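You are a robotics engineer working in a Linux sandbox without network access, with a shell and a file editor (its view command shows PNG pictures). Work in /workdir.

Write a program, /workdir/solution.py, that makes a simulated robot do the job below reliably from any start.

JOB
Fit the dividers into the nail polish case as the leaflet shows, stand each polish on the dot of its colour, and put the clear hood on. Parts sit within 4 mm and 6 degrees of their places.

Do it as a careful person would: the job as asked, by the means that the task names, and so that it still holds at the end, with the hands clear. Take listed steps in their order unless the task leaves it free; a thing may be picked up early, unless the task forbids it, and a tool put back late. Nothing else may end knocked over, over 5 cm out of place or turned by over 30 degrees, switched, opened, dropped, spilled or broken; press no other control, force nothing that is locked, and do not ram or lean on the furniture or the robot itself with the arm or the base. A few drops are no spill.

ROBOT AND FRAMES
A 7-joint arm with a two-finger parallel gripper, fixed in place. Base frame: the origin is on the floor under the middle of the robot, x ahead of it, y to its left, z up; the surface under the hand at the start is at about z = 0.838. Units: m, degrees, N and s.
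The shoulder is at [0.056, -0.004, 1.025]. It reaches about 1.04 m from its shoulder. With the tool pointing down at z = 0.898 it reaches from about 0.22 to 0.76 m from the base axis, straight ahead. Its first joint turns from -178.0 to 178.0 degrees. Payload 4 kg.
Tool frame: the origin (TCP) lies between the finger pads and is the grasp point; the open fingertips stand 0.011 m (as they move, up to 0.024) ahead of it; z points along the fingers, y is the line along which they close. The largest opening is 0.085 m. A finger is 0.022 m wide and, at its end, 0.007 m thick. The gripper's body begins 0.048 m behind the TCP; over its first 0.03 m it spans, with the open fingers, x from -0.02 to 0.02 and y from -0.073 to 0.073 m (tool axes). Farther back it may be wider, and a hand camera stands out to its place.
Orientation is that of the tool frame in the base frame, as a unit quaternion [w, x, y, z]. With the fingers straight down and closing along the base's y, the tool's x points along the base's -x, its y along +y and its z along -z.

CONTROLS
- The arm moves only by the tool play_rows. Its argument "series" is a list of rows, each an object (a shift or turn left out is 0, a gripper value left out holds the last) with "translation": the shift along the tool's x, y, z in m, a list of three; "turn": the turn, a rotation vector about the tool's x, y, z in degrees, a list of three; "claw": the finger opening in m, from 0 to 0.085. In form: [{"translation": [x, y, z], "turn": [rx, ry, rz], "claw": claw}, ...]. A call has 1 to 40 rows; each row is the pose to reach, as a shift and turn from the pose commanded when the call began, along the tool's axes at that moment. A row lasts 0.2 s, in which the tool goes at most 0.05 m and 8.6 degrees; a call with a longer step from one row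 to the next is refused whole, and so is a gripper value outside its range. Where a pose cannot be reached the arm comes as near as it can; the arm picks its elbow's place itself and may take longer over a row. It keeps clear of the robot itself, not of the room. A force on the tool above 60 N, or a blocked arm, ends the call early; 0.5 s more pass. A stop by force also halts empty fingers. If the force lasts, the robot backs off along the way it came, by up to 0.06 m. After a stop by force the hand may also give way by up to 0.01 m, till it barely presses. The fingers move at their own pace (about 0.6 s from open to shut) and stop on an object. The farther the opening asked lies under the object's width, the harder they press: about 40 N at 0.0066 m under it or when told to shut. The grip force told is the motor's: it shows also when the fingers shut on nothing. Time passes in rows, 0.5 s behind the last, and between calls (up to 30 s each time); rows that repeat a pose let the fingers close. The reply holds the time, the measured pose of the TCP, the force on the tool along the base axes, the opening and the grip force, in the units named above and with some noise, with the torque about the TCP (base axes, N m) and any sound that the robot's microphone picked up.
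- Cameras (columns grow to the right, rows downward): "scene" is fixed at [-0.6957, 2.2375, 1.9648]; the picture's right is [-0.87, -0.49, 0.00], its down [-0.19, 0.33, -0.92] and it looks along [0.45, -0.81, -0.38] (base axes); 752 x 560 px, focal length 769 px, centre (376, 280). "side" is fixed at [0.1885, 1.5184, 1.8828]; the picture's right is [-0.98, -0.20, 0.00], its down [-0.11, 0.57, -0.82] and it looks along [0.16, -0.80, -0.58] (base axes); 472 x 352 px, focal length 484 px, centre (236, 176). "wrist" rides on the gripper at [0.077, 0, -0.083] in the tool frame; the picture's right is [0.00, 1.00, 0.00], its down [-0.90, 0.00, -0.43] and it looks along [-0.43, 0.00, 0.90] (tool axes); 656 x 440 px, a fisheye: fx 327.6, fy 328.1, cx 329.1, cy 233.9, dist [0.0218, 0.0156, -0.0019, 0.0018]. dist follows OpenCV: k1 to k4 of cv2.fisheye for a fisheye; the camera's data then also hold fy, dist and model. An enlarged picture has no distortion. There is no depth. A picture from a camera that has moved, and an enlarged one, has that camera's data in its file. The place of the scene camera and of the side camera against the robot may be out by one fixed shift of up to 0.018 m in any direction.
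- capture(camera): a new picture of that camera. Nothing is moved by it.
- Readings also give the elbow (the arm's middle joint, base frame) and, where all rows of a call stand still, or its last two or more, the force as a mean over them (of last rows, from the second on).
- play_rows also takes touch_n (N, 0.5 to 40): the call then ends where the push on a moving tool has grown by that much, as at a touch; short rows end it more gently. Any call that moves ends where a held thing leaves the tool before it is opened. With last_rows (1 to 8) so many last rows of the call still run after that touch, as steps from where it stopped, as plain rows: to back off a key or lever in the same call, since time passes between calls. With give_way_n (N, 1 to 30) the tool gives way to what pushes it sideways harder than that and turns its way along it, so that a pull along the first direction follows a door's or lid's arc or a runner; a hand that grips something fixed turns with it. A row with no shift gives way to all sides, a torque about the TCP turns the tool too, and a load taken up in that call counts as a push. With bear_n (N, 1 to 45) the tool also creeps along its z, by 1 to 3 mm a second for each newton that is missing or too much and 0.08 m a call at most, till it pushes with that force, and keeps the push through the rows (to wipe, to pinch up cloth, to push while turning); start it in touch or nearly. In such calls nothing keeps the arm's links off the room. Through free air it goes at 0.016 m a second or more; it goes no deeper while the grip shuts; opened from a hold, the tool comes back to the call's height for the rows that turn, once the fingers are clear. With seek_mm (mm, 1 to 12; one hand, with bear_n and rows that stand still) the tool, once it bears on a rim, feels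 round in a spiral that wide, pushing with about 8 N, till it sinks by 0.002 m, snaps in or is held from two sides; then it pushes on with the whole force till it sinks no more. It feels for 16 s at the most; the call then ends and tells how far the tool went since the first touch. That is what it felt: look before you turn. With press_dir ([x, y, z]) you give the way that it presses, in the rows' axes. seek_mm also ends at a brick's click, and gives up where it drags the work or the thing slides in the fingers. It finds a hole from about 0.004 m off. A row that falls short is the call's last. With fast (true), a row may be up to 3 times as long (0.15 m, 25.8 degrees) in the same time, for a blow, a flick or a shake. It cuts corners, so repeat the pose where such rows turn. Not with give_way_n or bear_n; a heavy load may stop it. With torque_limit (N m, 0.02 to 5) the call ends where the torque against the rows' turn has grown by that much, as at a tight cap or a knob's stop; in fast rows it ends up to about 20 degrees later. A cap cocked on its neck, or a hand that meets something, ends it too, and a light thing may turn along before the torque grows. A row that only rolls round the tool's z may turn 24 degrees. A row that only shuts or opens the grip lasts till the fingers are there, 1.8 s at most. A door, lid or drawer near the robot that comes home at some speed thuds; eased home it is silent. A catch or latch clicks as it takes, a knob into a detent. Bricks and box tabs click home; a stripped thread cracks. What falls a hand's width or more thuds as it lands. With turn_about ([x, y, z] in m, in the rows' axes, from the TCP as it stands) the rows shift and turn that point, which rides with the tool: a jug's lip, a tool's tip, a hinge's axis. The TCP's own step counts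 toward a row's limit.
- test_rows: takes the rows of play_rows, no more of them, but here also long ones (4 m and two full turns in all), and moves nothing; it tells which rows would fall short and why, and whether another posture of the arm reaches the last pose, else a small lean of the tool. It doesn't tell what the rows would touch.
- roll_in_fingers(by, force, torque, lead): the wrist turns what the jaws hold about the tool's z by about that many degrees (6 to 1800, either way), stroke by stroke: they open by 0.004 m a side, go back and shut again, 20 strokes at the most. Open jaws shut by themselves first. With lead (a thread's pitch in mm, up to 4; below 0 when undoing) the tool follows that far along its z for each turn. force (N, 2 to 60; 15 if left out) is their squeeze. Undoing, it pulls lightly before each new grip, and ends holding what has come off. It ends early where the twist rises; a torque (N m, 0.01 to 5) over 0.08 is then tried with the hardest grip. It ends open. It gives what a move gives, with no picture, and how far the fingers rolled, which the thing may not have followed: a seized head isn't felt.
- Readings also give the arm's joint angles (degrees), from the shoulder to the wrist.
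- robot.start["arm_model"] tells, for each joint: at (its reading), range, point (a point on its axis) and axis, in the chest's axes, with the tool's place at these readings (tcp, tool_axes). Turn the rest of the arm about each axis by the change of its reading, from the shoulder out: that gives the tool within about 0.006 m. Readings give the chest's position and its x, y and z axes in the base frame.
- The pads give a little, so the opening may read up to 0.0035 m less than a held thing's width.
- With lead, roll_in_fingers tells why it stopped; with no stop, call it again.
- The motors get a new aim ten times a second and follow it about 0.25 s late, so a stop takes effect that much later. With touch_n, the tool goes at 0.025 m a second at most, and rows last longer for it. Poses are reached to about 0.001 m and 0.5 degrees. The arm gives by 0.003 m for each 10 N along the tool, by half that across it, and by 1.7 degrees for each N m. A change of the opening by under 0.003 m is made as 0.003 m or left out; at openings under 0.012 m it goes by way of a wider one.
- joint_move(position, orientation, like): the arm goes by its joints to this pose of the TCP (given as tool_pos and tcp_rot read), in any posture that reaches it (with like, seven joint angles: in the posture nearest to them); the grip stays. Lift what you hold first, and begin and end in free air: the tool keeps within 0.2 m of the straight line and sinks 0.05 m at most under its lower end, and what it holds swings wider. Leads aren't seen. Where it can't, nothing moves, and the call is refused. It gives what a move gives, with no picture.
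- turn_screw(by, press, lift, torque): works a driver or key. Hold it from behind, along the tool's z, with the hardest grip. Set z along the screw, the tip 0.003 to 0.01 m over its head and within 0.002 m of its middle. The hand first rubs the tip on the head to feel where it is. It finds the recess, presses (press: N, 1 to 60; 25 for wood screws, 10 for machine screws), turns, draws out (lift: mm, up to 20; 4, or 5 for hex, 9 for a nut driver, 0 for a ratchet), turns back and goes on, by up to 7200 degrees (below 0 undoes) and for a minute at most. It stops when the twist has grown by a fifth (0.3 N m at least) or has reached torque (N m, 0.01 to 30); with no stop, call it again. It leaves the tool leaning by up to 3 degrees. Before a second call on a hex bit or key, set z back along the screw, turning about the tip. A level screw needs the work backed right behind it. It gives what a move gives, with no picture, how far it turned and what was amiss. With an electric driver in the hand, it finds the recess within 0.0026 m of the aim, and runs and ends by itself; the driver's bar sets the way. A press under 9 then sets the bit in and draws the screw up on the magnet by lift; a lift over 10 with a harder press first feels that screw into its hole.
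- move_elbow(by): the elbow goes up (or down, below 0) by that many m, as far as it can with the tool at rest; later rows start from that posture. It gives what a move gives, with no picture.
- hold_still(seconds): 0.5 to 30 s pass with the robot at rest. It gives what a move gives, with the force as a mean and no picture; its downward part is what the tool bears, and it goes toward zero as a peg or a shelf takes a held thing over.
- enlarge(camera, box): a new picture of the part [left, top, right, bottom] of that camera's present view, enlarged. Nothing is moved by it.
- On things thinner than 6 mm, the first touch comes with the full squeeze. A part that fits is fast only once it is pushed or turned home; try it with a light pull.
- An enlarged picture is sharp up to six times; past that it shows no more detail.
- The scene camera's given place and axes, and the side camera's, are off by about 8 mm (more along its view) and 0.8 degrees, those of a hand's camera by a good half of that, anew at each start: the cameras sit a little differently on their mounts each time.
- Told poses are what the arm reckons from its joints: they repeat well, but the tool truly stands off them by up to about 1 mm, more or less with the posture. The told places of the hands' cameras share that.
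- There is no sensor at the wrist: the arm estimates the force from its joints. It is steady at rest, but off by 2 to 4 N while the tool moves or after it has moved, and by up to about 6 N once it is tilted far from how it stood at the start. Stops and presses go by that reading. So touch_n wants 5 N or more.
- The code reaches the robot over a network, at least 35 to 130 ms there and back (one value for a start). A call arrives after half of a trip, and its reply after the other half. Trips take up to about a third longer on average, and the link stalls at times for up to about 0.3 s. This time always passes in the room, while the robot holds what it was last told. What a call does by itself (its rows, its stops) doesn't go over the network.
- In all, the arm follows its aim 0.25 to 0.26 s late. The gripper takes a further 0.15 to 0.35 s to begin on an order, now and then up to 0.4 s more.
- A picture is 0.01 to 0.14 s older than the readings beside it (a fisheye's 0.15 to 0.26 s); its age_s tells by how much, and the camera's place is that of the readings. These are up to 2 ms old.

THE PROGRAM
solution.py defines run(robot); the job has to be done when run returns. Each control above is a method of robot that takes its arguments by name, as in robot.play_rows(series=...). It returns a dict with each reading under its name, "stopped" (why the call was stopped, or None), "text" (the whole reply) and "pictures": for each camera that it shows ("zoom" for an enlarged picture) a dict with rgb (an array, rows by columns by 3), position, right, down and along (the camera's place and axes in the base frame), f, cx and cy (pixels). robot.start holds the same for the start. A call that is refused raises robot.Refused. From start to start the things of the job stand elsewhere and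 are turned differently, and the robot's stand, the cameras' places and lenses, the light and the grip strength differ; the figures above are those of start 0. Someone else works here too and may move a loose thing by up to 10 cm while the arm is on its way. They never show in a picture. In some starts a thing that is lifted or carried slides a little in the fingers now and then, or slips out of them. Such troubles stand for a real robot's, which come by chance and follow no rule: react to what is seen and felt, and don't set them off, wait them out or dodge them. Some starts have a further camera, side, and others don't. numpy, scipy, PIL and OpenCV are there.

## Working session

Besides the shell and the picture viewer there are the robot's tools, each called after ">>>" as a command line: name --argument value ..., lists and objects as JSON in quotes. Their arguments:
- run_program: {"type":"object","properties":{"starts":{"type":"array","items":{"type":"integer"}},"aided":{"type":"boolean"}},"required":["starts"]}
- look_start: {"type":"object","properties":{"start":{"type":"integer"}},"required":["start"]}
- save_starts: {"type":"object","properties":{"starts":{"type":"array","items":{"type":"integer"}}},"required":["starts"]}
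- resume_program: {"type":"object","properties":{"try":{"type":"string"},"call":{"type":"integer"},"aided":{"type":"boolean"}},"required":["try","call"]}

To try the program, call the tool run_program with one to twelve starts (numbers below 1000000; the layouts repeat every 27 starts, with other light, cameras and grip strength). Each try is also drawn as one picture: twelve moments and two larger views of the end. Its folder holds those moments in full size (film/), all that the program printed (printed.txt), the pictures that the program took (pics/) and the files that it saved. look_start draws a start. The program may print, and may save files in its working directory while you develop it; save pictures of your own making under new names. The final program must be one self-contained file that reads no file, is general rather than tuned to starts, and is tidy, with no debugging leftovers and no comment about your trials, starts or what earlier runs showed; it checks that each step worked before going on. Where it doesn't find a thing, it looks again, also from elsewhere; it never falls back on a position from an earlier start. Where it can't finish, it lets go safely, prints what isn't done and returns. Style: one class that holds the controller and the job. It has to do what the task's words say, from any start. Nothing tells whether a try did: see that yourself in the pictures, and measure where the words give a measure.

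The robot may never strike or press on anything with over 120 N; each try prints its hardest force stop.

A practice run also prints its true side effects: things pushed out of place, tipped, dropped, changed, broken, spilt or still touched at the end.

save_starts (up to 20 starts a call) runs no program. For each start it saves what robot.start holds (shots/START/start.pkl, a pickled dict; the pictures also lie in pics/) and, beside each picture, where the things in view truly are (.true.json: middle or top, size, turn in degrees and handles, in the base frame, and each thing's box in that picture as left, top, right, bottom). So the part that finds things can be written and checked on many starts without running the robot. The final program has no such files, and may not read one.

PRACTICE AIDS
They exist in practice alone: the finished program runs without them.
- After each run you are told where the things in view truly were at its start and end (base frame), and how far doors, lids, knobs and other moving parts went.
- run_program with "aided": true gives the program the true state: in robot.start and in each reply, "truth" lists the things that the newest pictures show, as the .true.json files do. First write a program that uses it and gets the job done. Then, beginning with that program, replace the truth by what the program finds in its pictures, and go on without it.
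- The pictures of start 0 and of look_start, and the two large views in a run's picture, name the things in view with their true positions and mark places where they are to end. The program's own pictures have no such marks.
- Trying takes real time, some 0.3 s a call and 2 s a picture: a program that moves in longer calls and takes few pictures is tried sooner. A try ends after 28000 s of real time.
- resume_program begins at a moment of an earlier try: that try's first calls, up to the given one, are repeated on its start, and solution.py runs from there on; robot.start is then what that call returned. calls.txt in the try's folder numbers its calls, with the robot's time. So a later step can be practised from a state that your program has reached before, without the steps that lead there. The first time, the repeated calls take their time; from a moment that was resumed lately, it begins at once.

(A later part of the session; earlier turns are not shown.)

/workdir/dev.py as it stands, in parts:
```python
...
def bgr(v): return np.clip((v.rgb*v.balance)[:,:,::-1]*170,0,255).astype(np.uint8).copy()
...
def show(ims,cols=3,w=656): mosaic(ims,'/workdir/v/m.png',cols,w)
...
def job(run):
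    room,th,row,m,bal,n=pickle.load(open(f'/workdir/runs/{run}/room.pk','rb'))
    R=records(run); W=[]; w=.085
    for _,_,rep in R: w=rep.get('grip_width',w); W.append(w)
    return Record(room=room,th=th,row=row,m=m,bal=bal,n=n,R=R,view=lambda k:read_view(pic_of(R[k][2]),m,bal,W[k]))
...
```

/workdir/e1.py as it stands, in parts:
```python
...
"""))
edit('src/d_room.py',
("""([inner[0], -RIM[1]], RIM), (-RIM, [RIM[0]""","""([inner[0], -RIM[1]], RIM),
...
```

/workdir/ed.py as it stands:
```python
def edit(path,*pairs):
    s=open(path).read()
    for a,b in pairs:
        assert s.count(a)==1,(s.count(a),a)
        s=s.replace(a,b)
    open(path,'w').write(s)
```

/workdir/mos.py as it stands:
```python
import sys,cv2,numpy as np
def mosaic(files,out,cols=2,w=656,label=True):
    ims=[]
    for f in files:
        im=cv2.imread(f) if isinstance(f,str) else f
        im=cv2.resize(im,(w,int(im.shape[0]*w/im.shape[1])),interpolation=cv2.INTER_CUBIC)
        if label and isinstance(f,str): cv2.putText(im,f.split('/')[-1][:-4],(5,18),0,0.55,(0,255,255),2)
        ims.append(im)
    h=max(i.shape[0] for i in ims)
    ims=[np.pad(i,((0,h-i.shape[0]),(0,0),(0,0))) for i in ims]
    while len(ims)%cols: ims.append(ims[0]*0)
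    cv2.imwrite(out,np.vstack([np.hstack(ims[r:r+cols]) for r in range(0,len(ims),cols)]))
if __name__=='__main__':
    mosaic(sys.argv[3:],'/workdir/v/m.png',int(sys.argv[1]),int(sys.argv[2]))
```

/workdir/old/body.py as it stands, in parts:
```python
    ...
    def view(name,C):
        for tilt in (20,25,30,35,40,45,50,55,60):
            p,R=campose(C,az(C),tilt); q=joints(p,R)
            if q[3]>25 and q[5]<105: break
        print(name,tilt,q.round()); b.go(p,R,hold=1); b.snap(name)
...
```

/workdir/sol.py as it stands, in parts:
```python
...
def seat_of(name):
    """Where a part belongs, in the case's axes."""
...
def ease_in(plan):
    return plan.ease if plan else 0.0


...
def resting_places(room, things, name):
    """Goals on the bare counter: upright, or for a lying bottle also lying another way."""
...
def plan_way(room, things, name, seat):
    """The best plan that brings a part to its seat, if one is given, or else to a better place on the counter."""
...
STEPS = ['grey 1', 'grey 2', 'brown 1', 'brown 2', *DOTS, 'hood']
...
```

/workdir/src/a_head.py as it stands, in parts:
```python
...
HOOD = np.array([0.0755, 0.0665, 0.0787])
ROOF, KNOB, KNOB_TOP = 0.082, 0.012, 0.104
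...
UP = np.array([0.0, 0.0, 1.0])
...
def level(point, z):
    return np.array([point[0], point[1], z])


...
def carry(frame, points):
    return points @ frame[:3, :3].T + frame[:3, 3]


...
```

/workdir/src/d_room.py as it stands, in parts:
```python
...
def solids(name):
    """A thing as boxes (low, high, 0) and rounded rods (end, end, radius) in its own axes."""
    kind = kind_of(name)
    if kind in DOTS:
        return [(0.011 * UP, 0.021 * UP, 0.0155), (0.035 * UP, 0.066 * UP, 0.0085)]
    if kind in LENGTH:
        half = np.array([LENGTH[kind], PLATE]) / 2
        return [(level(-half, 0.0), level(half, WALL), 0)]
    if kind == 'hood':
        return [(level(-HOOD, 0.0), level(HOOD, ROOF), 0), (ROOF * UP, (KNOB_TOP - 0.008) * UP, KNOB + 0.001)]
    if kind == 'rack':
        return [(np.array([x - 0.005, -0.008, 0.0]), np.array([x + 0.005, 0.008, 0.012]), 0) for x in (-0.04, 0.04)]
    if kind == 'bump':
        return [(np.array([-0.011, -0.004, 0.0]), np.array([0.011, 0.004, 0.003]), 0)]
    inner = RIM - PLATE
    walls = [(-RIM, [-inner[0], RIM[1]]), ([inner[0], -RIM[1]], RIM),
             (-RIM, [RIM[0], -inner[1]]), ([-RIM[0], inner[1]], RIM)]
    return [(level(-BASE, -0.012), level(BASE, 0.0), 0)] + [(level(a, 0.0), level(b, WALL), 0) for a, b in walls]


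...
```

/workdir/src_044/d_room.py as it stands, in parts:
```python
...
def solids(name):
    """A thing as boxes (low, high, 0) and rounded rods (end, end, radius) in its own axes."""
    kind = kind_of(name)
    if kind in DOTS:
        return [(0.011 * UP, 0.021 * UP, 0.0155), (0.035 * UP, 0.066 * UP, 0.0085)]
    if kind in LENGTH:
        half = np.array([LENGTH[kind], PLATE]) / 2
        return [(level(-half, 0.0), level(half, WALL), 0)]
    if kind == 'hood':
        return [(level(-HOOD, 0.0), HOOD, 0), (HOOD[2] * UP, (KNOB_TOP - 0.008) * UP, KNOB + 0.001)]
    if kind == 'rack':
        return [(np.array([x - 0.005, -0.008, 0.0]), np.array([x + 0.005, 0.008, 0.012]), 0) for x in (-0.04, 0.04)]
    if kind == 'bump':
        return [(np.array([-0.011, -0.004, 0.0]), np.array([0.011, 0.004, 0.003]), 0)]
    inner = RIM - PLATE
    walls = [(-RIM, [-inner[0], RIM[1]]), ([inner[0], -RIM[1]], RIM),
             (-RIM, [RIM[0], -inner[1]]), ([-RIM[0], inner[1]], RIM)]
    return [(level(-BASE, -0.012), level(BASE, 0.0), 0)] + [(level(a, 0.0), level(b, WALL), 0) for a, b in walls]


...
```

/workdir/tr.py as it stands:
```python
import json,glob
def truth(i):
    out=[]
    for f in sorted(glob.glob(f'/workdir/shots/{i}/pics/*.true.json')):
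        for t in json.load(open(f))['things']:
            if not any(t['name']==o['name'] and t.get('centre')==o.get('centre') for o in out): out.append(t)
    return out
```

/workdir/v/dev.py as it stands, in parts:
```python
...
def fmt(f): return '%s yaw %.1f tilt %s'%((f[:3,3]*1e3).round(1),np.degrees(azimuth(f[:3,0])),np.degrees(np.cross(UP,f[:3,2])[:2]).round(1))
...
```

```bash
cd /workdir && sed -n 275,395p src/f_robot.py; cat dev.py; cat drop.py x5.py; cat t146.py; ls runs | tail -20; ls runs/046_start210
```

```text
    def search_hood(self, views):
        """Find the hood. Unless the views show it plainly where it was left, look closely: it may lean on something."""
        self.seated.pop('hood', None)
        known = self.things.pop('hood', None)
        for score, frame in find_hood(views, self.row[:3, 3], 0.55)[:3]:
            note('hood', score, frame)  #D
            undisturbed = self.room is None or known is not None and np.linalg.norm((known - frame)[:3, 3]) < 0.005
            if score < 0.26 or not undisturbed:
                close = self.inspect(frame[:3, 3], 0.12)
                score, frame = find_leaning_hood(close, frame) if close else (0.0, None)
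                note('  leaning hood', score, frame)  #D
                if score < 0.42:
                    continue
            self.things['hood'] = frame
            return
        raise RuntimeError('the hood is not in sight')

    def case_is_covered(self):
        points = carry(self.things['hood'], thing_balls('hood')[:, :3])
        return np.all(abs(carry(np.linalg.inv(self.things['case']), points)[:, :2]) < RIM - PLATE, 1).any()

    def survey(self):
        """Look over the counter: where each part is, and which space is free."""
        views = []
        for eyes in SURVEY:
            views += [self.look() for x, y in eyes if self.rise_over(carry(self.row, np.array([x, y, 0.0])))]
            if self.room is None:
                self.row = find_row(views, self.things['case'])
        mark_ground(views, self.row)
        self.search_hood(views)
        if self.case_is_covered():
            with suppress(RuntimeError):
                self.search_case()
        elif self.room is not None:
            self.search_case()
            self.review()
        self.things = {name: frame for name, frame in self.things.items()
                       if name in ('case', 'hood', *self.seated) or self.still_stands(views, name)}
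        for kind in LENGTH:
            self.find_spare_dividers(views, kind)
        for colour in DOTS:
            if colour not in self.things:
                self.find_bottle(views, colour)
        for name in [name for name in STEPS[:-1] if name not in self.things][:4]:
            self.find_stray(views, name)
        for colour in ('white', 'orange'):
            if colour not in self.things:
                self.find_bottle(views, colour, 0.14)
        if self.room is None:
            self.room = new_room(self.row)
            self.room.fixed = {f'rack {name}': self.things[name] for name in STEPS[:4] if name in self.things}
        self.room.fixed = {name: frame for name, frame in self.room.fixed.items() if kind_of(name) == 'rack'}
        carve(self.room, views, self.things)
        dump('room.pk', (self.room, self.things, self.row, self.mount, self.balance, Rec.n))  #D

    def measure(self, views, name):
        """The pose of a resting part, if the views show it about where it should be."""
        kind, frame = kind_of(name), self.things[name]
        fitted, support = fit(views, frame, cues_of(kind), doubt_about(name, frame))
        colour = likeness(views, fitted, name) if name in DOTS else 1.0
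        note('again', name, support, colour, change_text(frame, fitted), fitted)  #D
        pale = name == 'white' and distance_to('case', self.things['case'], carry(frame, MIDDLE)) < 0.025
        least = 0.32 if kind not in LENGTH or has_fallen(name, frame) else 0.42 if name in self.seated else 0.55
        return fitted if support > least and colour > (0.05 if pale else 0.22) else None

    def find_again(self, name):
        """Measure a resting part from where the hand is now."""
        fitted = self.measure([self.zoom(carry(self.things[name], bounds(name, 0.012)))], name)
        if fitted is None:
            raise RuntimeError(f'the {name} part is not where it should be')
        self.things[name] = fitted
        return fitted

    def set_case(self, frame):
        self.things['case'] = frame
        self.things.update({name: frame @ seat for name, seat in self.seated.items()})

    def uncovered(self, view):
        if self.held is None or self.held.name == 'hood':
            return view
        return hidden(view, {self.held.name: self.tool @ self.held.frame})

    def hand_is_upright(self):
        return tilt_of(self.tool) > 145

    def find_case_again(self, least=0.35, frame=None):
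        """The case as it is seen from where the hand is now, if it is about where it was, or at the given pose."""
        frame = self.things['case'] if frame is None else frame
        fitted, support = fit_case([self.uncovered(self.zoom(carry(frame, bounds('case'))))], frame, self.seated)
        note('case again', support, change_text(frame, fitted), fitted)  #D
        if support < least or np.linalg.norm(fitted[:3, 3] - frame[:3, 3]) > 0.0035:
            return None
        if self.hand_is_upright():
            self.set_case(fitted)
        return fitted

    def search_case(self):
        """Find the case anew from high above, and from both sides, as a held part hides what lies straight ahead."""
        place, views = self.things['case'][:3, 3], []
        for side in (0.12, -0.12, 0.0, 0.2, -0.2):
            if self.rise_over(place - 0.1 * self.row[:3, 1] + side * self.row[:3, 0]):
                views.append(self.uncovered(self.look()))
                score, frame = find_case(views, place, 0.16, self.seated)[0] if len(views) > 1 else (0.0, None)
                note('search case', score, frame)  #D
                if score > 0.25 and self.find_case_again(0.33, frame) is not None:
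                    return
        raise RuntimeError('the case is not in sight')

    def review(self):
        """Look at the bottles in the case, or before those at the dividers, from two sides,
        and strike those that are not in their places off the list."""
        views, place = [], self.things['case'][:3, 3]
        for side in (-0.07, 0.07):
            tool = eye_pose(level(place - 0.04 * self.row[:3, 1] + side * self.row[:3, 0], 1.17), 0, 20)
            self.travel(tool, OPEN)
            views.append(self.zoom(carry(self.things['case'], bounds('hood', 0.005))))
        if self.find_case_again(0.5) is None:
            self.search_case()
        for name in [name for name in self.seated if name in DOTS] or list(self.seated):
            frame = self.measure([hidden(view, self.in_front(view, name)) for view in views], name)
import pickle,glob,os,sys,time
import numpy as np, cv2
src=''.join(open(f).read() for f in sorted(glob.glob('/workdir/src/*.py')))
open('/workdir/sol.py','w').write(src)
sys.path.insert(0,'/workdir')
from sol import *
import sol
def oldview(f,mount=np.zeros(6),bal=np.ones(3)/170):
    d=pickle.load(open(f,'rb')); v=read_view(d['pic'],mount,bal,d['w']); v.truth=d['truth']; return v
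def bgr(v): return np.clip((v.rgb*v.balance)[:,:,::-1]*170,0,255).astype(np.uint8).copy()
def draw(im,v,frame,outline,col=(0,255,255),k=1):
    _,px,t,n=edge_probe(v,frame,outline)
    for p,tt in zip(px,t): cv2.line(im,tuple((((p-tt*.7+.5)*k-.5)*16).astype(int)),tuple((((p+tt*.7+.5)*k-.5)*16).astype(int)),col,1,cv2.LINE_AA,4)
    return im
from mos import mosaic
def show(ims,cols=3,w=656): mosaic(ims,'/workdir/v/m.png',cols,w)
def g8(a,lo=0,hi=1): return cv2.cvtColor((np.clip((a-lo)/(hi-lo),0,1)*255).astype(np.uint8),cv2.COLOR_GRAY2BGR)
def lv(f,mount=None):
    d=pickle.load(open(f,'rb')); v=read_view(d['pic'],d['mount'] if mount is None else mount,d['bal'],d['w']); v.truth=d['truth']; v.d=d; return v
def fmt(f): return '%s yaw %.2f tilt %s'%((f[:3,3]*1e3).round(2),np.degrees(azimuth(f[:3,0])),np.degrees(np.cross(UP,f[:3,2])[:2]).round(2))
def big(v,k=1.5): return cv2.resize(bgr(v),None,fx=k,fy=k,interpolation=cv2.INTER_CUBIC)
def tframe(t,z=None): return flat_pose(*t['centre'][:2],t['foot_top_z'][0] if z is None else z,np.radians(t['yaw']))
def tget(v,name): return [t for t in v.truth if t['name']==name]
def records(run):
    out=[]
    for p in sorted(glob.glob(f'/workdir/runs/{run}/rec*.pk')):
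      with open(p,'rb') as f:
        while True:
            try: out.append(pickle.load(f))
            except EOFError: break
    return out
def pic_of(rep):
    p=dict(list(rep['pictures'].values())[0]); p['rgb']=cv2.imdecode(p['rgb'],1); return p
def views_of(run,mount=np.zeros(6),bal=np.ones(3)/170,lo=1,hi=9999):
    V={}; w=.085
    for n,(name,kw,rep) in enumerate(records(run)):
        w=rep.get('grip_width',w)
        if name in('capture','enlarge') and lo<=n<=hi: V[n]=read_view(pic_of(rep),mount,bal,w)
    return V
from tr import truth
LAY=list(range(27))
def data(i):
    run=[r for r in ('013','012','011','010') if os.path.exists(f'/workdir/runs/{r}_start{i}/cal.pk') and (r,i)!=('013',6)][0]+f'_start{i}'
    m,bal,case,row,n=pickle.load(open(f'/workdir/runs/{run}/cal.pk','rb'))
    V=list(views_of(run,m,bal,lo=n).values())
    T={}
    for t in truth(i): T.setdefault(t['name'],[]).append(t)
    return Record(case=case,row=row,S=[v for v in V if v.dist is not None],Z=[v for v in V if v.dist is None],T=T,run=run,m=m,bal=bal)
def axis_err(f,t):
    c=f[:3,3]+.036*f[:3,2]; return '%s tilt %.0f/%d'%(((c-t['centre'])*1e3).round(1),tilt_of(f),t['tilt'])
def roomim(room,things,k=3):
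    solid=room.gaps<0; h=np.where(solid.any(0),room.heights[len(room.heights)-1-np.argmax(solid[::-1],0)],COUNTER)
    im=cv2.applyColorMap((ramp(h,COUNTER,1.16)*255).astype(np.uint8),cv2.COLORMAP_TURBO)
    im[room.board&~solid.any(0)]=(80,140,180); im[room.counter&~room.board&~solid.any(0)]=(90,90,90)
    im=cv2.resize(im,None,fx=k,fy=k,interpolation=cv2.INTER_NEAREST)
    for n,f in things.items():
        p=grid_index(room.grid,carry(f,bounds(n)))*k+k/2
        cv2.polylines(im,[cv2.convexHull(p.astype(np.int32))],True,(255,255,255),1)
    return im[::-1]
np.set_printoptions(suppress=True,linewidth=200)
def job(run):
    room,th,row,m,bal,n=pickle.load(open(f'/workdir/runs/{run}/room.pk','rb'))
    R=records(run); W=[]; w=.085
    for _,_,rep in R: w=rep.get('grip_width',w); W.append(w)
    return Record(room=room,th=th,row=row,m=m,bal=bal,n=n,R=R,view=lambda k:read_view(pic_of(R[k][2]),m,bal,W[k]))
def state(run,n): return Record(**pickle.load(open(f'/workdir/v/state_{run}_{n}.pk','rb')))
exec(open('/workdir/rec.py').read().split('class Rec')[0].replace('def fmt','def fmt2'))
import json
def plain(run):
    """An unrecorded run, from its saved pictures."""
    P={int(os.path.basename(p).split('_')[0]):p for p in glob.glob(f'/workdir/runs/{run}/pics/*_[zw]*.json')}
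    def pic(n):
        d=json.load(open(P[n])); d['rgb']=cv2.imread(P[n][:-4]+'png')[:,:,::-1].copy(); return d
    f=f'/workdir/v/plain_{run}.pk'
    if not os.path.exists(f):
        Z=sorted(n for n in P if 'zoom' in P[n]); first=Z[0]; nxt=min(n for n in P if n>first and 'wrist' in P[n]); ov=pic(max(n for n in P if n<first))
        bal=1/np.median(ov['rgb'][ov['rgb'].min(-1)>90],0); v=read_view(ov,np.zeros(6),bal,.085)
        case=find_case([v],level(v.place,0)+.1*unit(level(v.place-SHOULDER,0)),.15)[0][1]
        V=[read_view(pic(n),np.zeros(6),bal,.085) for n in Z if n<nxt]; m,case=calibrate(V,case,np.zeros(6))
        if bal.min()<1/235: bal=balance_by_floor(V,case)
        pickle.dump((m,bal,case),open(f,'wb'))
    m,bal,case=pickle.load(open(f,'rb'))
    return Record(m=m,bal=bal,case=case,P=P,pic=pic,view=lambda n,w=.085:read_view(pic(n),m,bal,w))


import zlib
class DropRec(Rec):
    fuse=None
    def play_rows(s,**kw):
        rows=kw['series']; hit=s.fuse is not None and s.fuse<len(rows)
        if hit:
            rows=[dict(r) for r in rows[:s.fuse+4]]
            for r in rows[s.fuse:]: r['claw']=min(.085,s.width+.012)
            kw={**kw,'series':rows}; s.fuse=None
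        elif s.fuse is not None: s.fuse-=len(rows)
        rep=s.r.play_rows(**kw); Rec.n+=1; s.save('play_rows',kw,rep)
        return {**rep,'grip_width':0.0} if hit else rep
class Dropper(Fitter):
    drops={}
    def set_fingers(self,opening):
        Fitter.set_fingers(self,opening)
        n=getattr(self,'picking',None)
        if n in self.drops and opening<self.pw:
            self.robot.fuse=self.drops.pop(n); self.robot.width=self.pw; note('FUSE',n,self.robot.fuse)
    def pick(self,plan):
        self.picking,self.pw=plan.name,plan.grasp.width
        try: return Fitter.pick(self,plan)
        finally: self.picking=None
def rng_of(robot): return np.random.default_rng(zlib.crc32(robot.start['pictures']['wrist']['rgb'].tobytes()))
class Short(Dropper):
    def assemble(self):
        if self.row is None: self.find_work(); note('BALANCE',1/self.balance)
        if self.balance.min()<1/215:
            self.drops={}; return Dropper.assemble(self)
        self.survey()
        for name in STEPS[:4]: self.do_step(name)
def run(robot):
    np.set_printoptions(suppress=True,linewidth=200)
    rng=rng_of(robot); F=Short(DropRec(robot))
    F.drops={STEPS[k]:int(rng.integers(7,14)) for k in rng.permutation(4)[:3]}
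    F.work()
from dev import *
import re
for run in sorted(os.listdir('runs')):
    if run[:3] not in('035','037','038','040','041') or not os.path.exists(f'runs/{run}/log.txt'): continue
    L=open(f'runs/{run}/log.txt').read().splitlines(); R=None
    for i,l in enumerate(L):
        m=re.match(r'\[(\d+)\] PLAN (grey|brown) \d \[(.*?)\] yaw.* w34 ',l)
        if not m: continue
        j=next((k for k in range(i+1,len(L)) if 'PLAN' in L[k] or 'TROUBLE' in L[k]),len(L)); low=[x for x in L[i:j] if 'lowered' in x]
        if not low or j>=len(L): continue
        ag=next((x for x in L[j:j+8] if '] again' in x),None)
        if not ag: continue
        R=R or records(run); n=int(ag[1:ag.index(']')]); T=R[n][2]['truth']
        tz=[t['centre'][2] for t in T if 'divider' in t['name'] and t['centre'][2]>.91]; hz=[t['centre'][2] for t in T if 'hood' in t['name']]
        print(run,n,m[2],'goal',m[3].split()[2],'felt %.1f'%(1e3*float(low[-1].split()[-1])),'true',tz,hz,ag.split(' ',4)[4][:95],re.findall(r'lean \d+>\d+',l),'w',R[n+3][2].get('grip_width'))
043_start261
043_start262
043_start263
044_start255
044_start264
044_start265
044_start266
044_start267
044_start268
044_start269
044_start270
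045_start255
046_start210
046_start211
046_start212
046_start213
046_start214
046_start215
046_start217
046_start255
calls.txt
film
film.png
log.txt
pics
printed.txt
rec.pk
rec01.pk
rec02.pk
rec03.pk
rec04.pk
rec05.pk
rec06.pk
room.pk
solution.py
```

```bash
cd /workdir && grep -v "^   play\|^  route" runs/046_start210/log.txt | cut -c1-220 | tail -60
```

```text
[584]    play 9 [ 227.4  386.4 1165.7] err [-0.1 -0.4  0. ] 0.2 F [-0.3, 1.9, -0.7] w 0.0849 0.1 q [ 48   1 -19  87   0  72   0]  
[585]   route 1.0 8
[586]    play 9 [ 315.   294.6 1165.7] err [ 0.3 -0.3 -0.5] 0.3 F [-1.5, 1.6, -0.3] w 0.0849 0.0 q [ 38  -4 -10  92  -2  72   2]  
[587]   route 1.0 8
[588]    play 9 [ 405.1  206.2 1165.7] err [0.2 0.2 0.2] 0.3 F [-1.0, 2.1, -0.1] w 0.0849 0.0 q [29 -3 -1 91  0 72  0]  
[589]   route 1.0 8
[590]    play 9 [ 499.4  118.4 1165.7] err [ 0.1 -0.5 -0.4] 0.1 F [-1.6, 0.6, 0.2] w 0.0849 0.0 q [21  5  7 83 -1 72  1]  
[591]   route 1.0 8
[592]    play 9 [ 596.9   28.5 1165.7] err [-0.   0.2 -0.5] 0.2 F [0.1, 0.7, -0.2] w 0.0849 0.1 q [14 16 16 69 -6 75  4]  
[593]   route 1.0 10
[594]    play 11 [ 748.5  164.2 1162.2] err [-0.6  0.3 -0.2] 0.2 F [-1.3, 0.5, -1.9] w 0.0849 0.2 q [ 16  41  12  30 -10  84   3]  
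[595]   route 1.0 8
[596]    play 9 [ 642.9  253.7 1165.7] err [-0.2  0.4 -0.2] 0.3 F [-1.0, 0.3, 0.1] w 0.0849 0.1 q [27 32 10 44 -6 84  3]  
[597]   route 1.0 8
[598]    play 9 [ 548.3  344.9 1165.7] err [-0.  -0.7 -0.3] 0.2 F [-0.5, 1.7, 0.3] w 0.0849 0.1 q [38 26  6 55 -3 80  2]  
[599]   route 1.0 8
[600]    play 9 [ 455.7  436.6 1165.7] err [ 0.1 -0.  -0.3] 0.3 F [0.5, 0.9, -0.1] w 0.0849 0.0 q [48 24  1 57 -1 79  0]  
[601]   route 1.0 8
[602]    play 9 [ 364.4  530.1 1165.7] err [ 0.   0.  -0.2] 0.2 F [0.1, 0.5, 0.8] w 0.0849 0.1 q [60 28  0 51  0 81  0]  
[603]   route 1.0 8
[604]    play 9 [ 273.1  625.6 1165.7] err [-0.4 -0.5 -0.4] 0.3 F [-1.2, -0.4, -0.3] w 0.0849 0.1 q [70 38 -3 34  2 88 -1]  
[605]   route 1.0 8
[606]    play 9 [ 185.7  750.9 1157.8] err [-0.7 -0.5 -0.5] 0.2 F [-0.1, 0.8, -0.1] w 0.0849 0.1 q [79 41 -5 36  4 67 -1]  
[607] hood 0.7127 [676.5 155.8 845.5] yaw 137.7 tilt [ 0.  -0.1]
[607]   route 1.0 20
[608]    play 21 [ 377.8  205.  1165.7] err [ 1.  -0.1  0. ] 0.2 F [-0.3, 1.5, -0.3] w 0.0849 0.1 q [41 -6  7 93  1 72  0]  
[609] search case 0.0 None
[609]   route 1.0 10
[610]    play 11 [ 226.5  358.7 1165.7] err [-0.  -0.1 -0.1] 0.1 F [0.9, -0.3, 0.1] w 0.0849 0.0 q [ 54  -3 -10  91  -1  72   1]  
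[611] search case 1.212 [401.3 384.5 850. ] yaw -36.2 tilt [ 0. -0.]
[612] case again 0.8782 d[ 0.2 -0.6  0. ] r[ 0.  -0.   0.1] [401.1 383.9 850. ] yaw -36.0 tilt [ 0. -0.]
[612]   route 1.0 8
[613]    play 9 [ 299.4  368.3 1065.7] err [ 0.3 -0.6 -0.1] 0.4 F [-1.2, 1.0, 0.0] w 0.0849 0.2 q [ 50   4  -7 102   1  54   0]  
[614]   route 1.0 8
[615]    play 9 [ 388.7  277.8 1065.7] err [ 0.4 -0.1 -0.2] 0.2 F [-1.8, 2.3, -1.4] w 0.0849 0.1 q [ 40   3   0 103   0  54   1]  
[617] case again 0.9662 d[-0.9  0.2 -0. ] r[-0.  0.  0.] [400.5 384.6 850. ] yaw -36.0 tilt [ 0. -0.]
[617] again grey 1 0.8392 1.0 d[-0.   0.2  0. ] r[ 0.3 -0.  -0.1] [412.4 401.  850. ] yaw -36.2 tilt [ 0.2 -0.2]
[617] SEAT grey 1 0.223
[617] again grey 2 0.862 1.0 d[-0.2  0.   0. ] r[ 0.1 -0.  -0.3] [388.6 368.6 850. ] yaw -36.4 tilt [ 0.1 -0.1]
[617] SEAT grey 2 0.2309
[617] again brown 1 0.7815 1.0 d[ 0.3  0.5 -0. ] r[ 0.2  0.  -0.3] [418.9 371.6 850. ] yaw 53.7 tilt [0.1 0.2]
[617] SEAT brown 1 0.5361
[617] candidate teal 0.524 [274.6 436.  851.8] yaw 133.5 tilt [ 39.5 -41.5]
[617] candidate blue 0.5409 [120.9 653.7 843.7] yaw -0.0 tilt [0. 0.]
[617] candidate purple 0.3017 [333.6 555.1 843.2] yaw -0.0 tilt [0. 0.]
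[617] candidate green 0.3312 [195.6 618.9 843.1] yaw 0.0 tilt [0. 0.]
[617] candidate white 0.3616 [255.6 606.9 845.8] yaw -0.0 tilt [ 0. -0.]
[617]   route 1.0 15
[618]    play 16 [ 103.7  570.2 1165.7] err [0.7 0.1 0. ] 0.4 F [-1.1, -0.6, 0.8] w 0.0849 0.1 q [ 78  22 -14  61   7  77  -4]  
[619]   route 1.0 10
[620]    play 11 [ 244.9  418.2 1165.7] err [ 0.2  0.5 -0.2] 0.3 F [-0.8, 2.2, 0.7] w 0.0849 0.0 q [59  6 -7 82  1 72  0]  
[621]   route 1.0 9
[622]    play 10 [ 262.4  586.6 1165.7] err [-0.   0.3 -0.1] 0.2 F [-1.1, -1.5, 0.2] w 0.0849 0.0 q [68 30 -6 48  3 82 -2]  
[623]   inspected 0.8129 [255.9 605.7 845.7] yaw -0.0 tilt [-0.  0.]
[623] candidate pink 0.3585 [229.8 553.  843.7] yaw -0.0 tilt [-0.  0.]
[623] candidate yellow 0.5406 [368.  605.5 846.3] yaw -0.0 tilt [0. 0.]
[623] candidate orange 0.609 [295.9 645.2 843.9] yaw -0.0 tilt [-0.  0.]
[623] candidate red 0.3973 [228.4 668.1 844. ] yaw -0.0 tilt [-0.  0.]
[623] TROUBLE the hand has no room to take the brown 2 part 
[625]    play 1 [ 262.4  586.7 1165.7] err [-0.   0.1  0. ] 0.2 F [-1.2, -1.5, 0.3] w 0.0849 0.1 q [68 30 -6 48  3 82 -2]  
```

```bash
cd /workdir && cat > t147.py <<'EOF'
from dev import *
import sol
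def load(run):
    room,th,row,m,bal,n=pickle.load(open(f'runs/{run}/room.pk','rb')); return room,th
for run in sys.argv[1:]:
    room,th=load(run)
    seated={n:seat_of(n) for n in STEPS[:4] if n in th and np.linalg.norm((th['case']@seat_of(n)-th[n])[:3,3])<.002}
    name=[n for n in STEPS if n not in seated][0]
    if name not in th: print(run,'missing',name); continue
    print(run,name,fmt(th[name]),'hood',fmt(th['hood']),'local',carry(np.linalg.inv(th['hood']),th[name][:3,3]).round(4))
    for roof in (0.079,0.082):
        sol.ROOF=roof
        seat=th['case']@seat_of(name)
        p=plan_way(room,th,name,seat); rest={k:v for k,v in th.items() if k!='hood'}
        a=plan_way(room,th,'hood',None)
        print('  roof',roof,'ease',round(ease_in(p),2),'without hood',round(ease_in(plan_way(room,rest,name,seat)),2),'hood aside',round(ease_in(a),2),'places',len(resting_places(room,th,'hood')))
EOF
grep -n "HOOD" src/a_head.py | head; OMP_NUM_THREADS=1 python3 t147.py 046_start210 046_start211 046_start212 046_start214 046_start215 046_start255 037_start210 037_start211
```

```text
26:HOOD = np.array([0.0755, 0.0665, 0.0787])
046_start210 brown 2 [602.53 222.33 846.02] yaw 47.96 tilt [-0.54 -0.62] hood [676.52 155.84 845.54] yaw 137.66 tilt [ 0.03 -0.07] local [0.0995 0.0007 0.0005]
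  roof 0.079 ease 0.0 without hood 1.19 hood aside 1.87 places 4
  roof 0.082 ease 0.0 without hood 1.19 hood aside 0.0 places 4
046_start211 brown 2 [ 539.15 -398.53  846.12] yaw 3.40 tilt [-0.87 -0.06] hood [ 545.65 -497.27  844.81] yaw 93.05 tilt [ 0.06 -0.08] local [0.0989 0.0012 0.0012]
  roof 0.079 ease 0.0 without hood 1.19 hood aside 1.74 places 4
  roof 0.082 ease 0.0 without hood 1.19 hood aside 0.0 places 4
046_start212 brown 2 [704.97 170.95 846.06] yaw 43.71 tilt [-0.46 -0.45] hood [773.89  99.19 845.19] yaw 133.45 tilt [ 0.02 -0.14] local [0.0995 0.0007 0.001 ]
  roof 0.079 ease 0.0 without hood 1.19 hood aside 3.0 places 4
  roof 0.082 ease 0.0 without hood 1.19 hood aside 0.0 places 4
046_start214 brown 2 [ 494.43 -304.14  846.  ] yaw 5.15 tilt [-1.24 -0.09] hood [ 503.19 -403.07  844.43] yaw 94.62 tilt [-0.05 -0.07] local [0.0993 0.0008 0.0017]
  roof 0.079 ease 0.0 without hood 1.19 hood aside 2.02 places 4
  roof 0.082 ease 0.0 without hood 1.19 hood aside 0.0 places 4
046_start215 brown 2 [ 580.17 -398.58  845.94] yaw 175.46 tilt [-1.13  0.08] hood [ 573.12 -498.39  844.74] yaw 85.42 tilt [ 0.04 -0.07] local [0.1001 0.0009 0.0011]
  roof 0.079 ease 0.0 without hood 1.19 hood aside 3.0 places 4
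  roof 0.082 ease 0.0 without hood 1.19 hood aside 0.0 places 4
046_start255 brown 1 [735.82  13.41 838.03] yaw 88.45 tilt [0.01 0.59] hood [ 626.1  -395.63  842.12] yaw 93.89 tilt [ 0.01 -0.08] local [ 0.4007 -0.1372 -0.0043]
  roof 0.079 ease 0.0 without hood 0.0 hood aside 1.6 places 4
  roof 0.082 ease 0.0 without hood 0.0 hood aside 0.0 places 4
037_start210 brown 2 [601.92 220.55 844.94] yaw 47.89 tilt [0.83 0.34] hood [486.67  64.24 838.34] yaw 137.49 tilt [-0.03 -0.  ] local [ 0.0207 -0.1931  0.0067]
  roof 0.079 ease 1.19 without hood 1.19 hood aside 3.0 places 4
  roof 0.082 ease 1.19 without hood 1.19 hood aside 0.0 places 4
037_start211 brown 2 [ 540.94 -375.23  844.27] yaw 3.85 tilt [ 0.22 -0.66] hood [ 329.52 -473.72  837.03] yaw 93.13 tilt [-0.03  0.07] local [ 0.0868 -0.2165  0.0075]
  roof 0.079 ease 1.19 without hood 1.19 hood aside 3.0 places 4
  roof 0.082 ease 1.19 without hood 1.19 hood aside 0.0 places 4
```

```bash
cd /workdir && python3 - <<'EOF'
from ed import edit
edit('src/d_room.py',("[(level(-HOOD, 0.0), level(HOOD, ROOF), 0), (ROOF * UP, (KNOB_TOP - 0.008) * UP, KNOB + 0.001)]","[(level(-HOOD, 0.0), HOOD, 0), (HOOD[2] * UP, (KNOB_TOP - 0.008) * UP, KNOB + 0.001)]"))
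EOF
grep -v "   play\|  route\|candidate\|inspected\|search case\|case again" runs/046_start213/log.txt | cut -c1-200 | head -90
```

```text
[5] case 0.0 0.2086 [484.6 343.7 850. ] yaw -138.4 tilt [-0. -0.]
[7] case 45.0 1.1511 [411.6 411.1 850. ] yaw -42.3 tilt [ 0. -0.]
[26] mount [3.11 1.13 0.62] [-0.75 -0.63 -0.22] [405.6 406.5 850.1] yaw -42.5 tilt [0. 0.] row [436.1 440.4 838. ] yaw -42.0 tilt [0. 0.]
[26] BALANCE [179. 169. 159.]
[54] hood 0.8153 [655.6 148.1 844.6] yaw 132.0 tilt [ 0.1 -0.1]
[54] grey [0.95, 0.83, 0.17]
[54] brown [0.75, 0.71, 0.11]
[60] PLAN grey 1 seat m24.4 e2.04 w4 lean 0>0 q7 7>87 [0.    0.    0.075]
[62] again grey 1 0.9441 1.0 d[-0.  -1.3 -0. ] r[-0.2 -0.  -0. ] [513.3 307.  845.8] yaw 41.8 tilt [0.1 0. ]
[65] FUSE grey 1 12
[68] LOST grey 1 [498.  330.6 957.5] yaw 62.4 tilt [ 0.2 -0.1] None
[68] TROUBLE the grey 1 part slipped out of the fingers 
[84]    straighten [ 4. 15.  0. 70.  0. 75.  0.]
[99] hood 0.7613 [655.9 148.4 844.5] yaw 131.9 tilt [0. 0.]
[109] grey [0.89, 0.66]
[115] near grey 1 [0.514 0.308 0.863] 0.336 [513.1 307.7 844. ] yaw 41.7 tilt [ 0.8 -0.2]
[121] PLAN grey 1 seat m24.4 e2.04 w4 lean 1>0 q7 8>88 [0.    0.    0.075]
[123] again grey 1 0.9442 1.0 d[-0.2 -1.   0. ] r[-0.3 -0.  -0. ] [513.6 306.8 844. ] yaw 41.7 tilt [ 0.6 -0.4]
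[130] in hand grey 1 0.8174 d[ 0.   0.5 -0.4] r[ 0.  -0.5  0.2] [431.7 411.1 925.6] yaw 137.2 tilt [-0.3 -0.4]
[134] lowered -0.0016
[142] again grey 1 0.6029 1.0 d[-0.2  0.5  0. ] r[0.1 0.  0.2] [419.7 421.6 850. ] yaw -42.2 tilt [ 0.1 -0.1]
[142] SEAT grey 1 0.5286
[142] PLAN grey 2 seat m24.4 e2.04 w4 lean 1>0 q7 10>87 [0.    0.    0.075]
[144] again grey 2 0.9331 1.0 d[-0. -1.  0.] r[ 0.4 -0.  -0. ] [539.  278.7 846. ] yaw 41.8 tilt [-0.3 -0.3]
[147] FUSE grey 2 7
[149] LOST grey 2 [538.6 278.2 957.2] yaw 42.1 tilt [0.3 0.2] None
[149] TROUBLE the grey 2 part slipped out of the fingers 
[179] hood 0.7723 [655.7 148.3 844.4] yaw 132.0 tilt [ 0.1 -0. ]
[189] again grey 1 0.8527 1.0 d[-0.1  0.5  0. ] r[ 0.1 -0.   0.1] [419.6 421.8 850. ] yaw -42.2 tilt [ 0. -0.]
[189] SEAT grey 1 0.538
[189] grey [0.79, 0.49]
[195] near grey 2 [0.538 0.279 0.863] 0.3445 [537.4 279.  844.4] yaw 41.8 tilt [ 0.5 -0.1]
[201] PLAN grey 2 seat m24.4 e2.04 w4 lean 0>0 q7 11>87 [0.    0.    0.075]
[203] again grey 2 0.9491 1.0 d[-0.1 -0.8  0. ] r[-0.1 -0.  -0.1] [537.9 278.3 844.4] yaw 41.7 tilt [ 0.4 -0.1]
[210] in hand grey 2 0.8373 d[-0.1  0.4 -0.1] r[ 0.  -0.1  0.2] [404.4 381.3 925.1] yaw 137.6 tilt [-0.2  0. ]
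[214] lowered -0.0017
[222] again grey 1 0.5865 1.0 d[-0.2  0.5  0. ] r[-1.  -0.   0.2] [419.6 421.7 850. ] yaw -42.1 tilt [-0.7  0.7]
[222] SEAT grey 1 0.5568
[222] again grey 2 0.6018 1.0 d[ 0.   1.4 -0. ] r[ 0.3 -0.   0.4] [393.4 392.6 850. ] yaw -42.0 tilt [ 0.2 -0.2]
[222] SEAT grey 2 1.3943
[222] PLAN brown 1 seat m23.3 e1.19 w4 lean 1>0 q7 16>0 [0.    0.    0.075]
[224] again brown 1 0.8477 1.0 d[-0.1 -0.9  0. ] r[-0.2 -0.  -0.2] [564.6 251.4 845.9] yaw 41.7 tilt [0.8 0.8]
[227] FUSE brown 1 13
[230] LOST brown 1 [468.1 341.3 969.9] yaw 45.4 tilt [-0.5 -0.2] None
[230] TROUBLE the brown 1 part slipped out of the fingers 
[246]    straighten [ 4. 15.  1. 70. -0. 75.  0.]
[261] hood 0.7551 [655.9 148.2 844.6] yaw 131.8 tilt [ 0.1 -0. ]
[271] again grey 1 0.7568 1.0 d[-0.1  0.4 -0. ] r[ 0.  -0.   0.2] [419.6 421.6 850. ] yaw -42.2 tilt [ 0. -0.]
[271] SEAT grey 1 0.3783
[271] again grey 2 0.7735 1.0 d[ 0.   0.3 -0. ] r[ 0.1 -0.  -0.1] [392.7 392.  850. ] yaw -42.4 tilt [ 0. -0.]
[271] SEAT grey 2 0.3313
[271] brown [0.1, 0.08, 0.07, 0.07, 0.0]
[277] stray brown 1 [(0.03, array([0.356, 0.647, 0.85 ])), (0.43, array([0.533, 0.291, 0.844])), (0.63, array([0.533, 0.29 , 0.847]))]
[283] near brown 1 [0.523 0.301 0.855] 0.6651 [533.  290.3 846.2] yaw -138.2 tilt [-35.  -32.4]
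[283] SHOVE brown 1 [573.7 359.1 887.6] yaw -48.2 tilt [-0.  0.] [-0.097 -0.087  0.   ] 1.0
[295] near brown 1 [0.427 0.215 0.856] 0.744 [473.8 216.6 852.1] yaw 75.7 tilt [-14.5 -55.4]
[295] PLAN brown 1 [621.2 117.1 928.5] yaw -48.2 tilt [ 38.2 -42.7] m27.0 e3.00 w34 lean 14>0 q7 -111>-59 [-0.01  -0.027  0.117]
[297] again brown 1 0.934 1.0 d[-0.2 -0.2  0.7] r[-0.4 -0.1 -0.9] [473.1 216.6 852.2] yaw 75.8 tilt [-14.5 -55.4]
[304] in hand brown 1 0.8676 d[-1.1  0.4  0.7] r[-0.   0.5  0.1] [ 620.   118.2 1001.5] yaw 131.7 tilt [ 38.1 -42.8]
[307] lowered -0.0009
[311] again brown 1 0.8045 1.0 d[ 0.5  0.1 -0.8] r[-0.   0.1 -0. ] [622.1 117.2 927.7] yaw -48.1 tilt [ 38.3 -42.6]
[311] PLAN brown 1 seat m13.9 e0.80 w4 lean 90>0 q7 -82>0 [-0.089 -0.08  -0.   ]
[314] again brown 1 0.606 1.0 d[-0.3 -0.9  0. ] r[-0. -0.  0.] [621.9 117.4 926.9] yaw -48.1 tilt [ 38.3 -42.6]
[318] TROUBLE the fingers missed the brown 1 part 
[349] hood 0.7343 [652.8 150.6 843.8] yaw 136.9 tilt [ 0. -0.]
[359] again grey 1 0.8341 1.0 d[-0.2  0.5 -0. ] r[-0.  -0.   0.2] [419.8 421.6 850. ] yaw -42.2 tilt [-0.  0.]
[359] SEAT grey 1 0.5497
[359] again grey 2 0.8516 1.0 d[ 0.1  0.4 -0. ] r[-0.1 -0.   0.2] [392.9 391.8 850. ] yaw -42.2 tilt [-0.1  0.1]
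[359] SEAT grey 2 0.4312
[359] brown [0.79, 0.05]
[365] near brown 2 [0.573 0.213 0.863] 0.4825 [572.6 213.  844.4] yaw 47.4 tilt [1.1 0.1]
[377] stray brown 1 [(0.01, array([0.332, 0.645, 0.886])), (0.08, array([0.357, 0.371, 0.848])), (0.19, array([0.63 , 0.125, 0.926]))]
[381]    straighten [ 0. 19.  1. 65. -0. 77.  1.]
[384] near brown 1 [0.618 0.114 0.927] 0.1451 [596.2 114.3 843.8] yaw 136.3 tilt [ 2.9 -4.3]
[390] near brown 1 [0.468 0.341 0.97 ] 0.0425 [419.3 389.  913. ] yaw 46.0 tilt [-12.   -4.4]
[396] near brown 1 [0.406 0.406 0.85 ] 0.1641 [337.  390.9 869.6] yaw 137.7 tilt [ 9.2 -8.7]
[402] near brown 1 [0.546 0.306 0.838] 0.09 [606.3 208.8 845.9] yaw 47.3 tilt [ 1.5 -0.2]
[402] stray blue [(0.34, array([0.197, 0.786, 0.856])), (0.1, array([0.432, 0.436, 0.85 ])), (0.0, array([ 0.374, -0.062,  0.92 ]))]
[408] near blue [0.186 0.798 0.855] 0.1093 [190.  796.4 842.9] yaw 123.5 tilt [ 9.3 -8.8]
[414] near blue [0.406 0.406 0.85 ] 0.072 [430.1 434.3 850. ] yaw -42.4 tilt [ 0. -0.]
[420] near blue [0.546 0.306 0.838] 0.0873 [450.9 419.4 934.4] yaw -141.3 tilt [-2.8 -9. ]
[420] TROUBLE the brown 1 part is not in sight 
[450] hood 0.7236 [652.9 150.3 843.9] yaw 136.9 tilt [ 0.  -0.1]
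[460] again grey 1 0.7209 1.0 d[-0.1  0.4 -0. ] r[ 0.1 -0.   0.2] [419.6 421.7 850. ] yaw -42.1 tilt [ 0.1 -0.1]
[460] SEAT grey 1 0.381
[460] again grey 2 0.8128 1.0 d[ 0.1  0.6 -0. ] r[ 0.4 -0.   0.2] [392.9 392.2 850. ] yaw -42.2 tilt [ 0.3 -0.3]
[460] SEAT grey 2 0.6258
[460] brown [0.08, 0.07]
[466] stray brown 1 [(0.02, array([0.356, 0.646, 0.888])), (0.08, array([0.357, 0.371, 0.847])), (0.19, array([0.63 , 0.125, 0.926]))]
[472] near brown 1 [0.618 0.114 0.927] 0.0294 [579.6 196.4 882.8] yaw 69.4 tilt [0.2 3.4]
```

```bash
cd /workdir && sed -i "s/('035','037','038','040','041')/('046',)/" t146.py && OMP_NUM_THREADS=1 python3 t146.py | cut -c1-260
```

```text
046_start210 253 grey goal 929.8 felt 0.6 true [0.93] [0.898] 0.8545 1.0 d[-0.5 -0.8  0.2] r[ 0.  -0.3 -0. ] [645.  122.2 929.5] yaw -43.0 tilt [ 41.9 -39. ] ['lean 0>0'] w 0.0039
046_start211 164 grey goal 929. felt 0.9 true [0.93] [0.898] 0.8654 1.0 d[ 1.1 -0.5 -0.2] r[-0.   0.5 -0. ] [ 499.6 -503.6  929.4] yaw -86.7 tilt [  3.3 -57 ['lean 2>0'] w 0.004
046_start213 314 brown goal 928.5 felt -0.9 true [0.93] [0.898] 0.606 1.0 d[-0.3 -0.9  0. ] r[-0. -0.  0.] [621.9 117.4 926.9] yaw -48.1 tilt [ 38.3 -42.6] ['lean 14>0'] w 0.0
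046_start214 225 grey goal 927.3 felt 2.3 true [0.93] [0.898] 0.8749 1.0 d[ 0.1 -0.4 -0.1] r[ 0.  0. -0.] [ 457.6 -408.   929.2] yaw -85.4 tilt [  4.6 -57.1] ['lean 6>0'] w 0.004
046_start217 231 grey goal 930. felt 0.0 true [0.93] [0.898] 0.8987 1.0 d[0.2 0.  0. ] r[0.  0.2 0. ] [634.9 116.5 930.1] yaw -45.1 tilt [ 40.4 -40.6] ['lean 2>0'] w 0.0039
046_start217 311 grey goal 929.8 felt -0.0 true [0.93] [0.898] 0.9131 1.0 d[-0.3  0.4 -0. ] r[-0.   0.1  0. ] [636.4 117.  930.3] yaw -45.2 tilt [ 40.4 -40.6] ['lean 10>0'] w 0.0039
```

```bash
cd /workdir && awk -F'[][]' '$2>=295 && $2<=322' runs/046_start213/log.txt | cut -c1-230; cat > t148.py <<'EOF'
from dev import *
J=job(sys.argv[1]); ims=[]
for n in range(int(sys.argv[2]),int(sys.argv[3])):
    name,kw,rep=J.R[n]
    if name in('capture','enlarge'):
        im=bgr(J.view(n)); cv2.putText(im,str(n),(10,30),0,1,(0,0,255),2); ims.append(im)
        print(n,[(t['name'],t['centre'],t['yaw'],t.get('tilt')) for t in rep['truth'] if 'hood' in t['name'] or 'divider' in t['name'] and t['centre'][2]>.87])
show(ims,3,500)
EOF
OMP_NUM_THREADS=1 python3 t148.py 046_start213 296 322
```

```text
[295] near brown 1 [0.427 0.215 0.856] 0.744 [473.8 216.6 852.1] yaw 75.7 tilt [-14.5 -55.4]
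[295] PLAN brown 1 [621.2 117.1 928.5] yaw -48.2 tilt [ 38.2 -42.7] m27.0 e3.00 w34 lean 14>0 q7 -111>-59 [-0.01  -0.027  0.117]
[295]   route 1.0 24
[296]    play 25 [445.6 188.9 990.4] err [-0.7  0.2 -0.1] 0.2 F [-0.7, -0.3, 1.8] w 0.0743 0.0 q [  34   14   19  104  -19   56 -110]  
[297] again brown 1 0.934 1.0 d[-0.2 -0.2  0.7] r[-0.4 -0.1 -0.9] [473.1 216.6 852.2] yaw 75.8 tilt [-14.5 -55.4]
[298]    play 4 [446.6 193.9 967. ] err [-0.7  0.1 -0.4] 0.1 F [-1.2, -0.5, 2.9] w 0.0484 0.0 q [  33   15   18  107  -21   51 -108]  
[299]    play 20 [454.7 216.  871.8] err [ 0.7 -0.8  2.6] 0.4 F [-2.5, -1.1, 8.4] w 0.0489 1.6 q [  31   25   14  113  -30   36 -101]  
[300]    play 3 [454.9 215.8 872.5] err [ 1.6 -1.1  3.6] 0.6 F [0.3, -2.9, 8.4] w 0.034 23.6 q [  31   25   14  112  -29   36 -101]  
[301]    play 5 [454.  212.1 892.9] err [-0.6  0.5 -1.5] 0.3 F [-0.7, 0.2, -1.1] w 0.034 23.8 q [  32   24   15  112  -28   39 -102]  
[302]    play 8 [444.6 188.6 990.3] err [-0.8  0.4 -0.8] 0.1 F [-1.6, 0.8, -0.7] w 0.034 23.4 q [  33   13   19  105  -20   55 -109]  
[302]   route 1.0 13
[303]    play 14 [ 608.3  106.  1028.6] err [-0.2  0.7 -1.3] 0.4 F [-0.1, 0.1, 0.3] w 0.034 23.1 q [ 17  36  12  60  -7  85 -54]  
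[304] in hand brown 1 0.8676 d[-1.1  0.4  0.7] r[-0.   0.5  0.1] [ 620.   118.2 1001.5] yaw 131.7 tilt [ 38.1 -42.8]
[305]    play 3 [ 609.3  105.4 1014.3] err [ 0.2  0.1 -0.9] 0.3 F [-0.8, -0.6, 1.0] w 0.034 23.5 q [ 16  36  12  62  -7  83 -54]  
[306]    play 10 [609.3 105.4 969.3] err [-0.1  0.6 -0.9] 0.3 F [-0.4, -1.3, 2.4] w 0.034 23.2 q [ 17  38  12  68  -8  76 -54]  
[307]    play 11 [609.3 105.4 947.3] err [0.4 0.5 6. ] 0.4 F [0.2, 0.1, 2.7] w 0.034 23.3 q [ 16  38  11  70  -8  73 -53] stopped in row 11: the force on the tool changed by as much as was asked; the commanded pose now lies on the
[307] lowered -0.0009
[308]    play 3 [609.7 105.9 953.3] err [-0.1  0.   0. ] 0.0 F [-0.1, -0.1, 1.8] w 0.0476 0.2 q [ 16  38  11  70  -8  73 -53]  
[309]    play 5 [609.7 105.9 983.3] err [-0.3  0.2  0.2] 0.6 F [-1.2, 0.0, -0.2] w 0.0476 0.1 q [ 16  37  12  65  -8  79 -54]  
[310]    play 4 [ 609.6  106.  1028.4] err [ 0.4 -0.2 -0.1] 0.4 F [-0.4, -0.1, -0.2] w 0.0748 0.1 q [ 16  36  12  59  -8  86 -54]  
[311] again brown 1 0.8045 1.0 d[ 0.5  0.1 -0.8] r[-0.   0.1 -0. ] [622.1 117.2 927.7] yaw -48.1 tilt [ 38.3 -42.6]
[311] PLAN brown 1 seat m13.9 e0.80 w4 lean 90>0 q7 -82>0 [-0.089 -0.08  -0.   ]
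[311]   route 1.0 33
[312]    play 26 [525.2  24.5 952. ] err [-0.2 -0.5  0.5] 0.3 F [-3.1, 0.3, 2.4] w 0.0435 0.1 q [-30  38   8 132 -96  76 -72]  
[313]    play 8 [495.7   3.7 927.5] err [ 0.1 -0.4  0.3] 0.2 F [-3.0, 0.9, 0.8] w 0.0435 0.1 q [-42  60   4 134 -93  94 -76]  
[314] again brown 1 0.606 1.0 d[-0.3 -0.9  0. ] r[-0. -0.  0.] [621.9 117.4 926.9] yaw -48.1 tilt [ 38.3 -42.6]
[315]    play 4 [513.3  19.9 926.7] err [-0.   0.4 -0.1] 0.2 F [-4.4, 0.2, 0.6] w 0.0176 0.0 q [-39  60   1 133 -98  93 -76]  
[316]    play 20 [585.9  85.1 926.8] err [-0.2 -0.2 -0.2] 0.3 F [-6.1, -0.7, 1.9] w 0.0176 0.1 q [ -28   60   -7  128 -114   88  -80]  
[317]    play 3 [585.8  85.  926.8] err [-0.1 -0.1 -0.2] 0.2 F [-5.6, 0.2, 2.0] w 0.0 30.8 q [ -28   60   -7  128 -114   88  -80]  
[318]    play 3 [585.8  85.  926.7] err [-0.1 -0.1 -0.1] 0.2 F [-5.7, 0.4, 1.9] w 0.0181 0.1 q [ -28   60   -7  128 -114   88  -80]  
[318] TROUBLE the fingers missed the brown 1 part 
[320]    play 13 [495.5   3.9 926.7] err [-0.5 -0.7 -0.1] 0.2 F [-3.4, 0.3, 2.4] w 0.0181 0.0 q [-42  60   4 134 -93  94 -76]  
[320]   route 1.0 48
[321]    play 25 [ 388.6  401.7 1057.7] err [0.6 0.3 1.7] 0.5 F [-2.6, 0.1, 0.8] w 0.0853 0.0 q [ 20  11 -12 114 -65  38 -36]  
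[322]    play 24 [  38.3  587.6 1165.7] err [-0.4 -0.8  1.1] 0.3 F [0.0, 0.2, 0.5] w 0.0853 0.0 q [ 77  26 -29  57  16  80  -9]  
297 [('clear hood', [0.645, 0.143, 0.898], -42.0, 0)]
304 [('short brown divider', [0.608, 0.106, 1.004], 131.0, 89), ('clear hood', [0.646, 0.143, 0.898], -43.0, 0)]
311 [('short brown divider', [0.61, 0.105, 0.93], 132.0, 90), ('clear hood', [0.646, 0.143, 0.898], -43.0, 0)]
314 [('short brown divider', [0.61, 0.105, 0.93], 132.0, 90), ('clear hood', [0.646, 0.143, 0.898], -43.0, 0)]
319 [('short brown divider', [0.617, 0.112, 0.93], 132.0, 90), ('clear hood', [0.652, 0.149, 0.898], -43.0, 0)]
```

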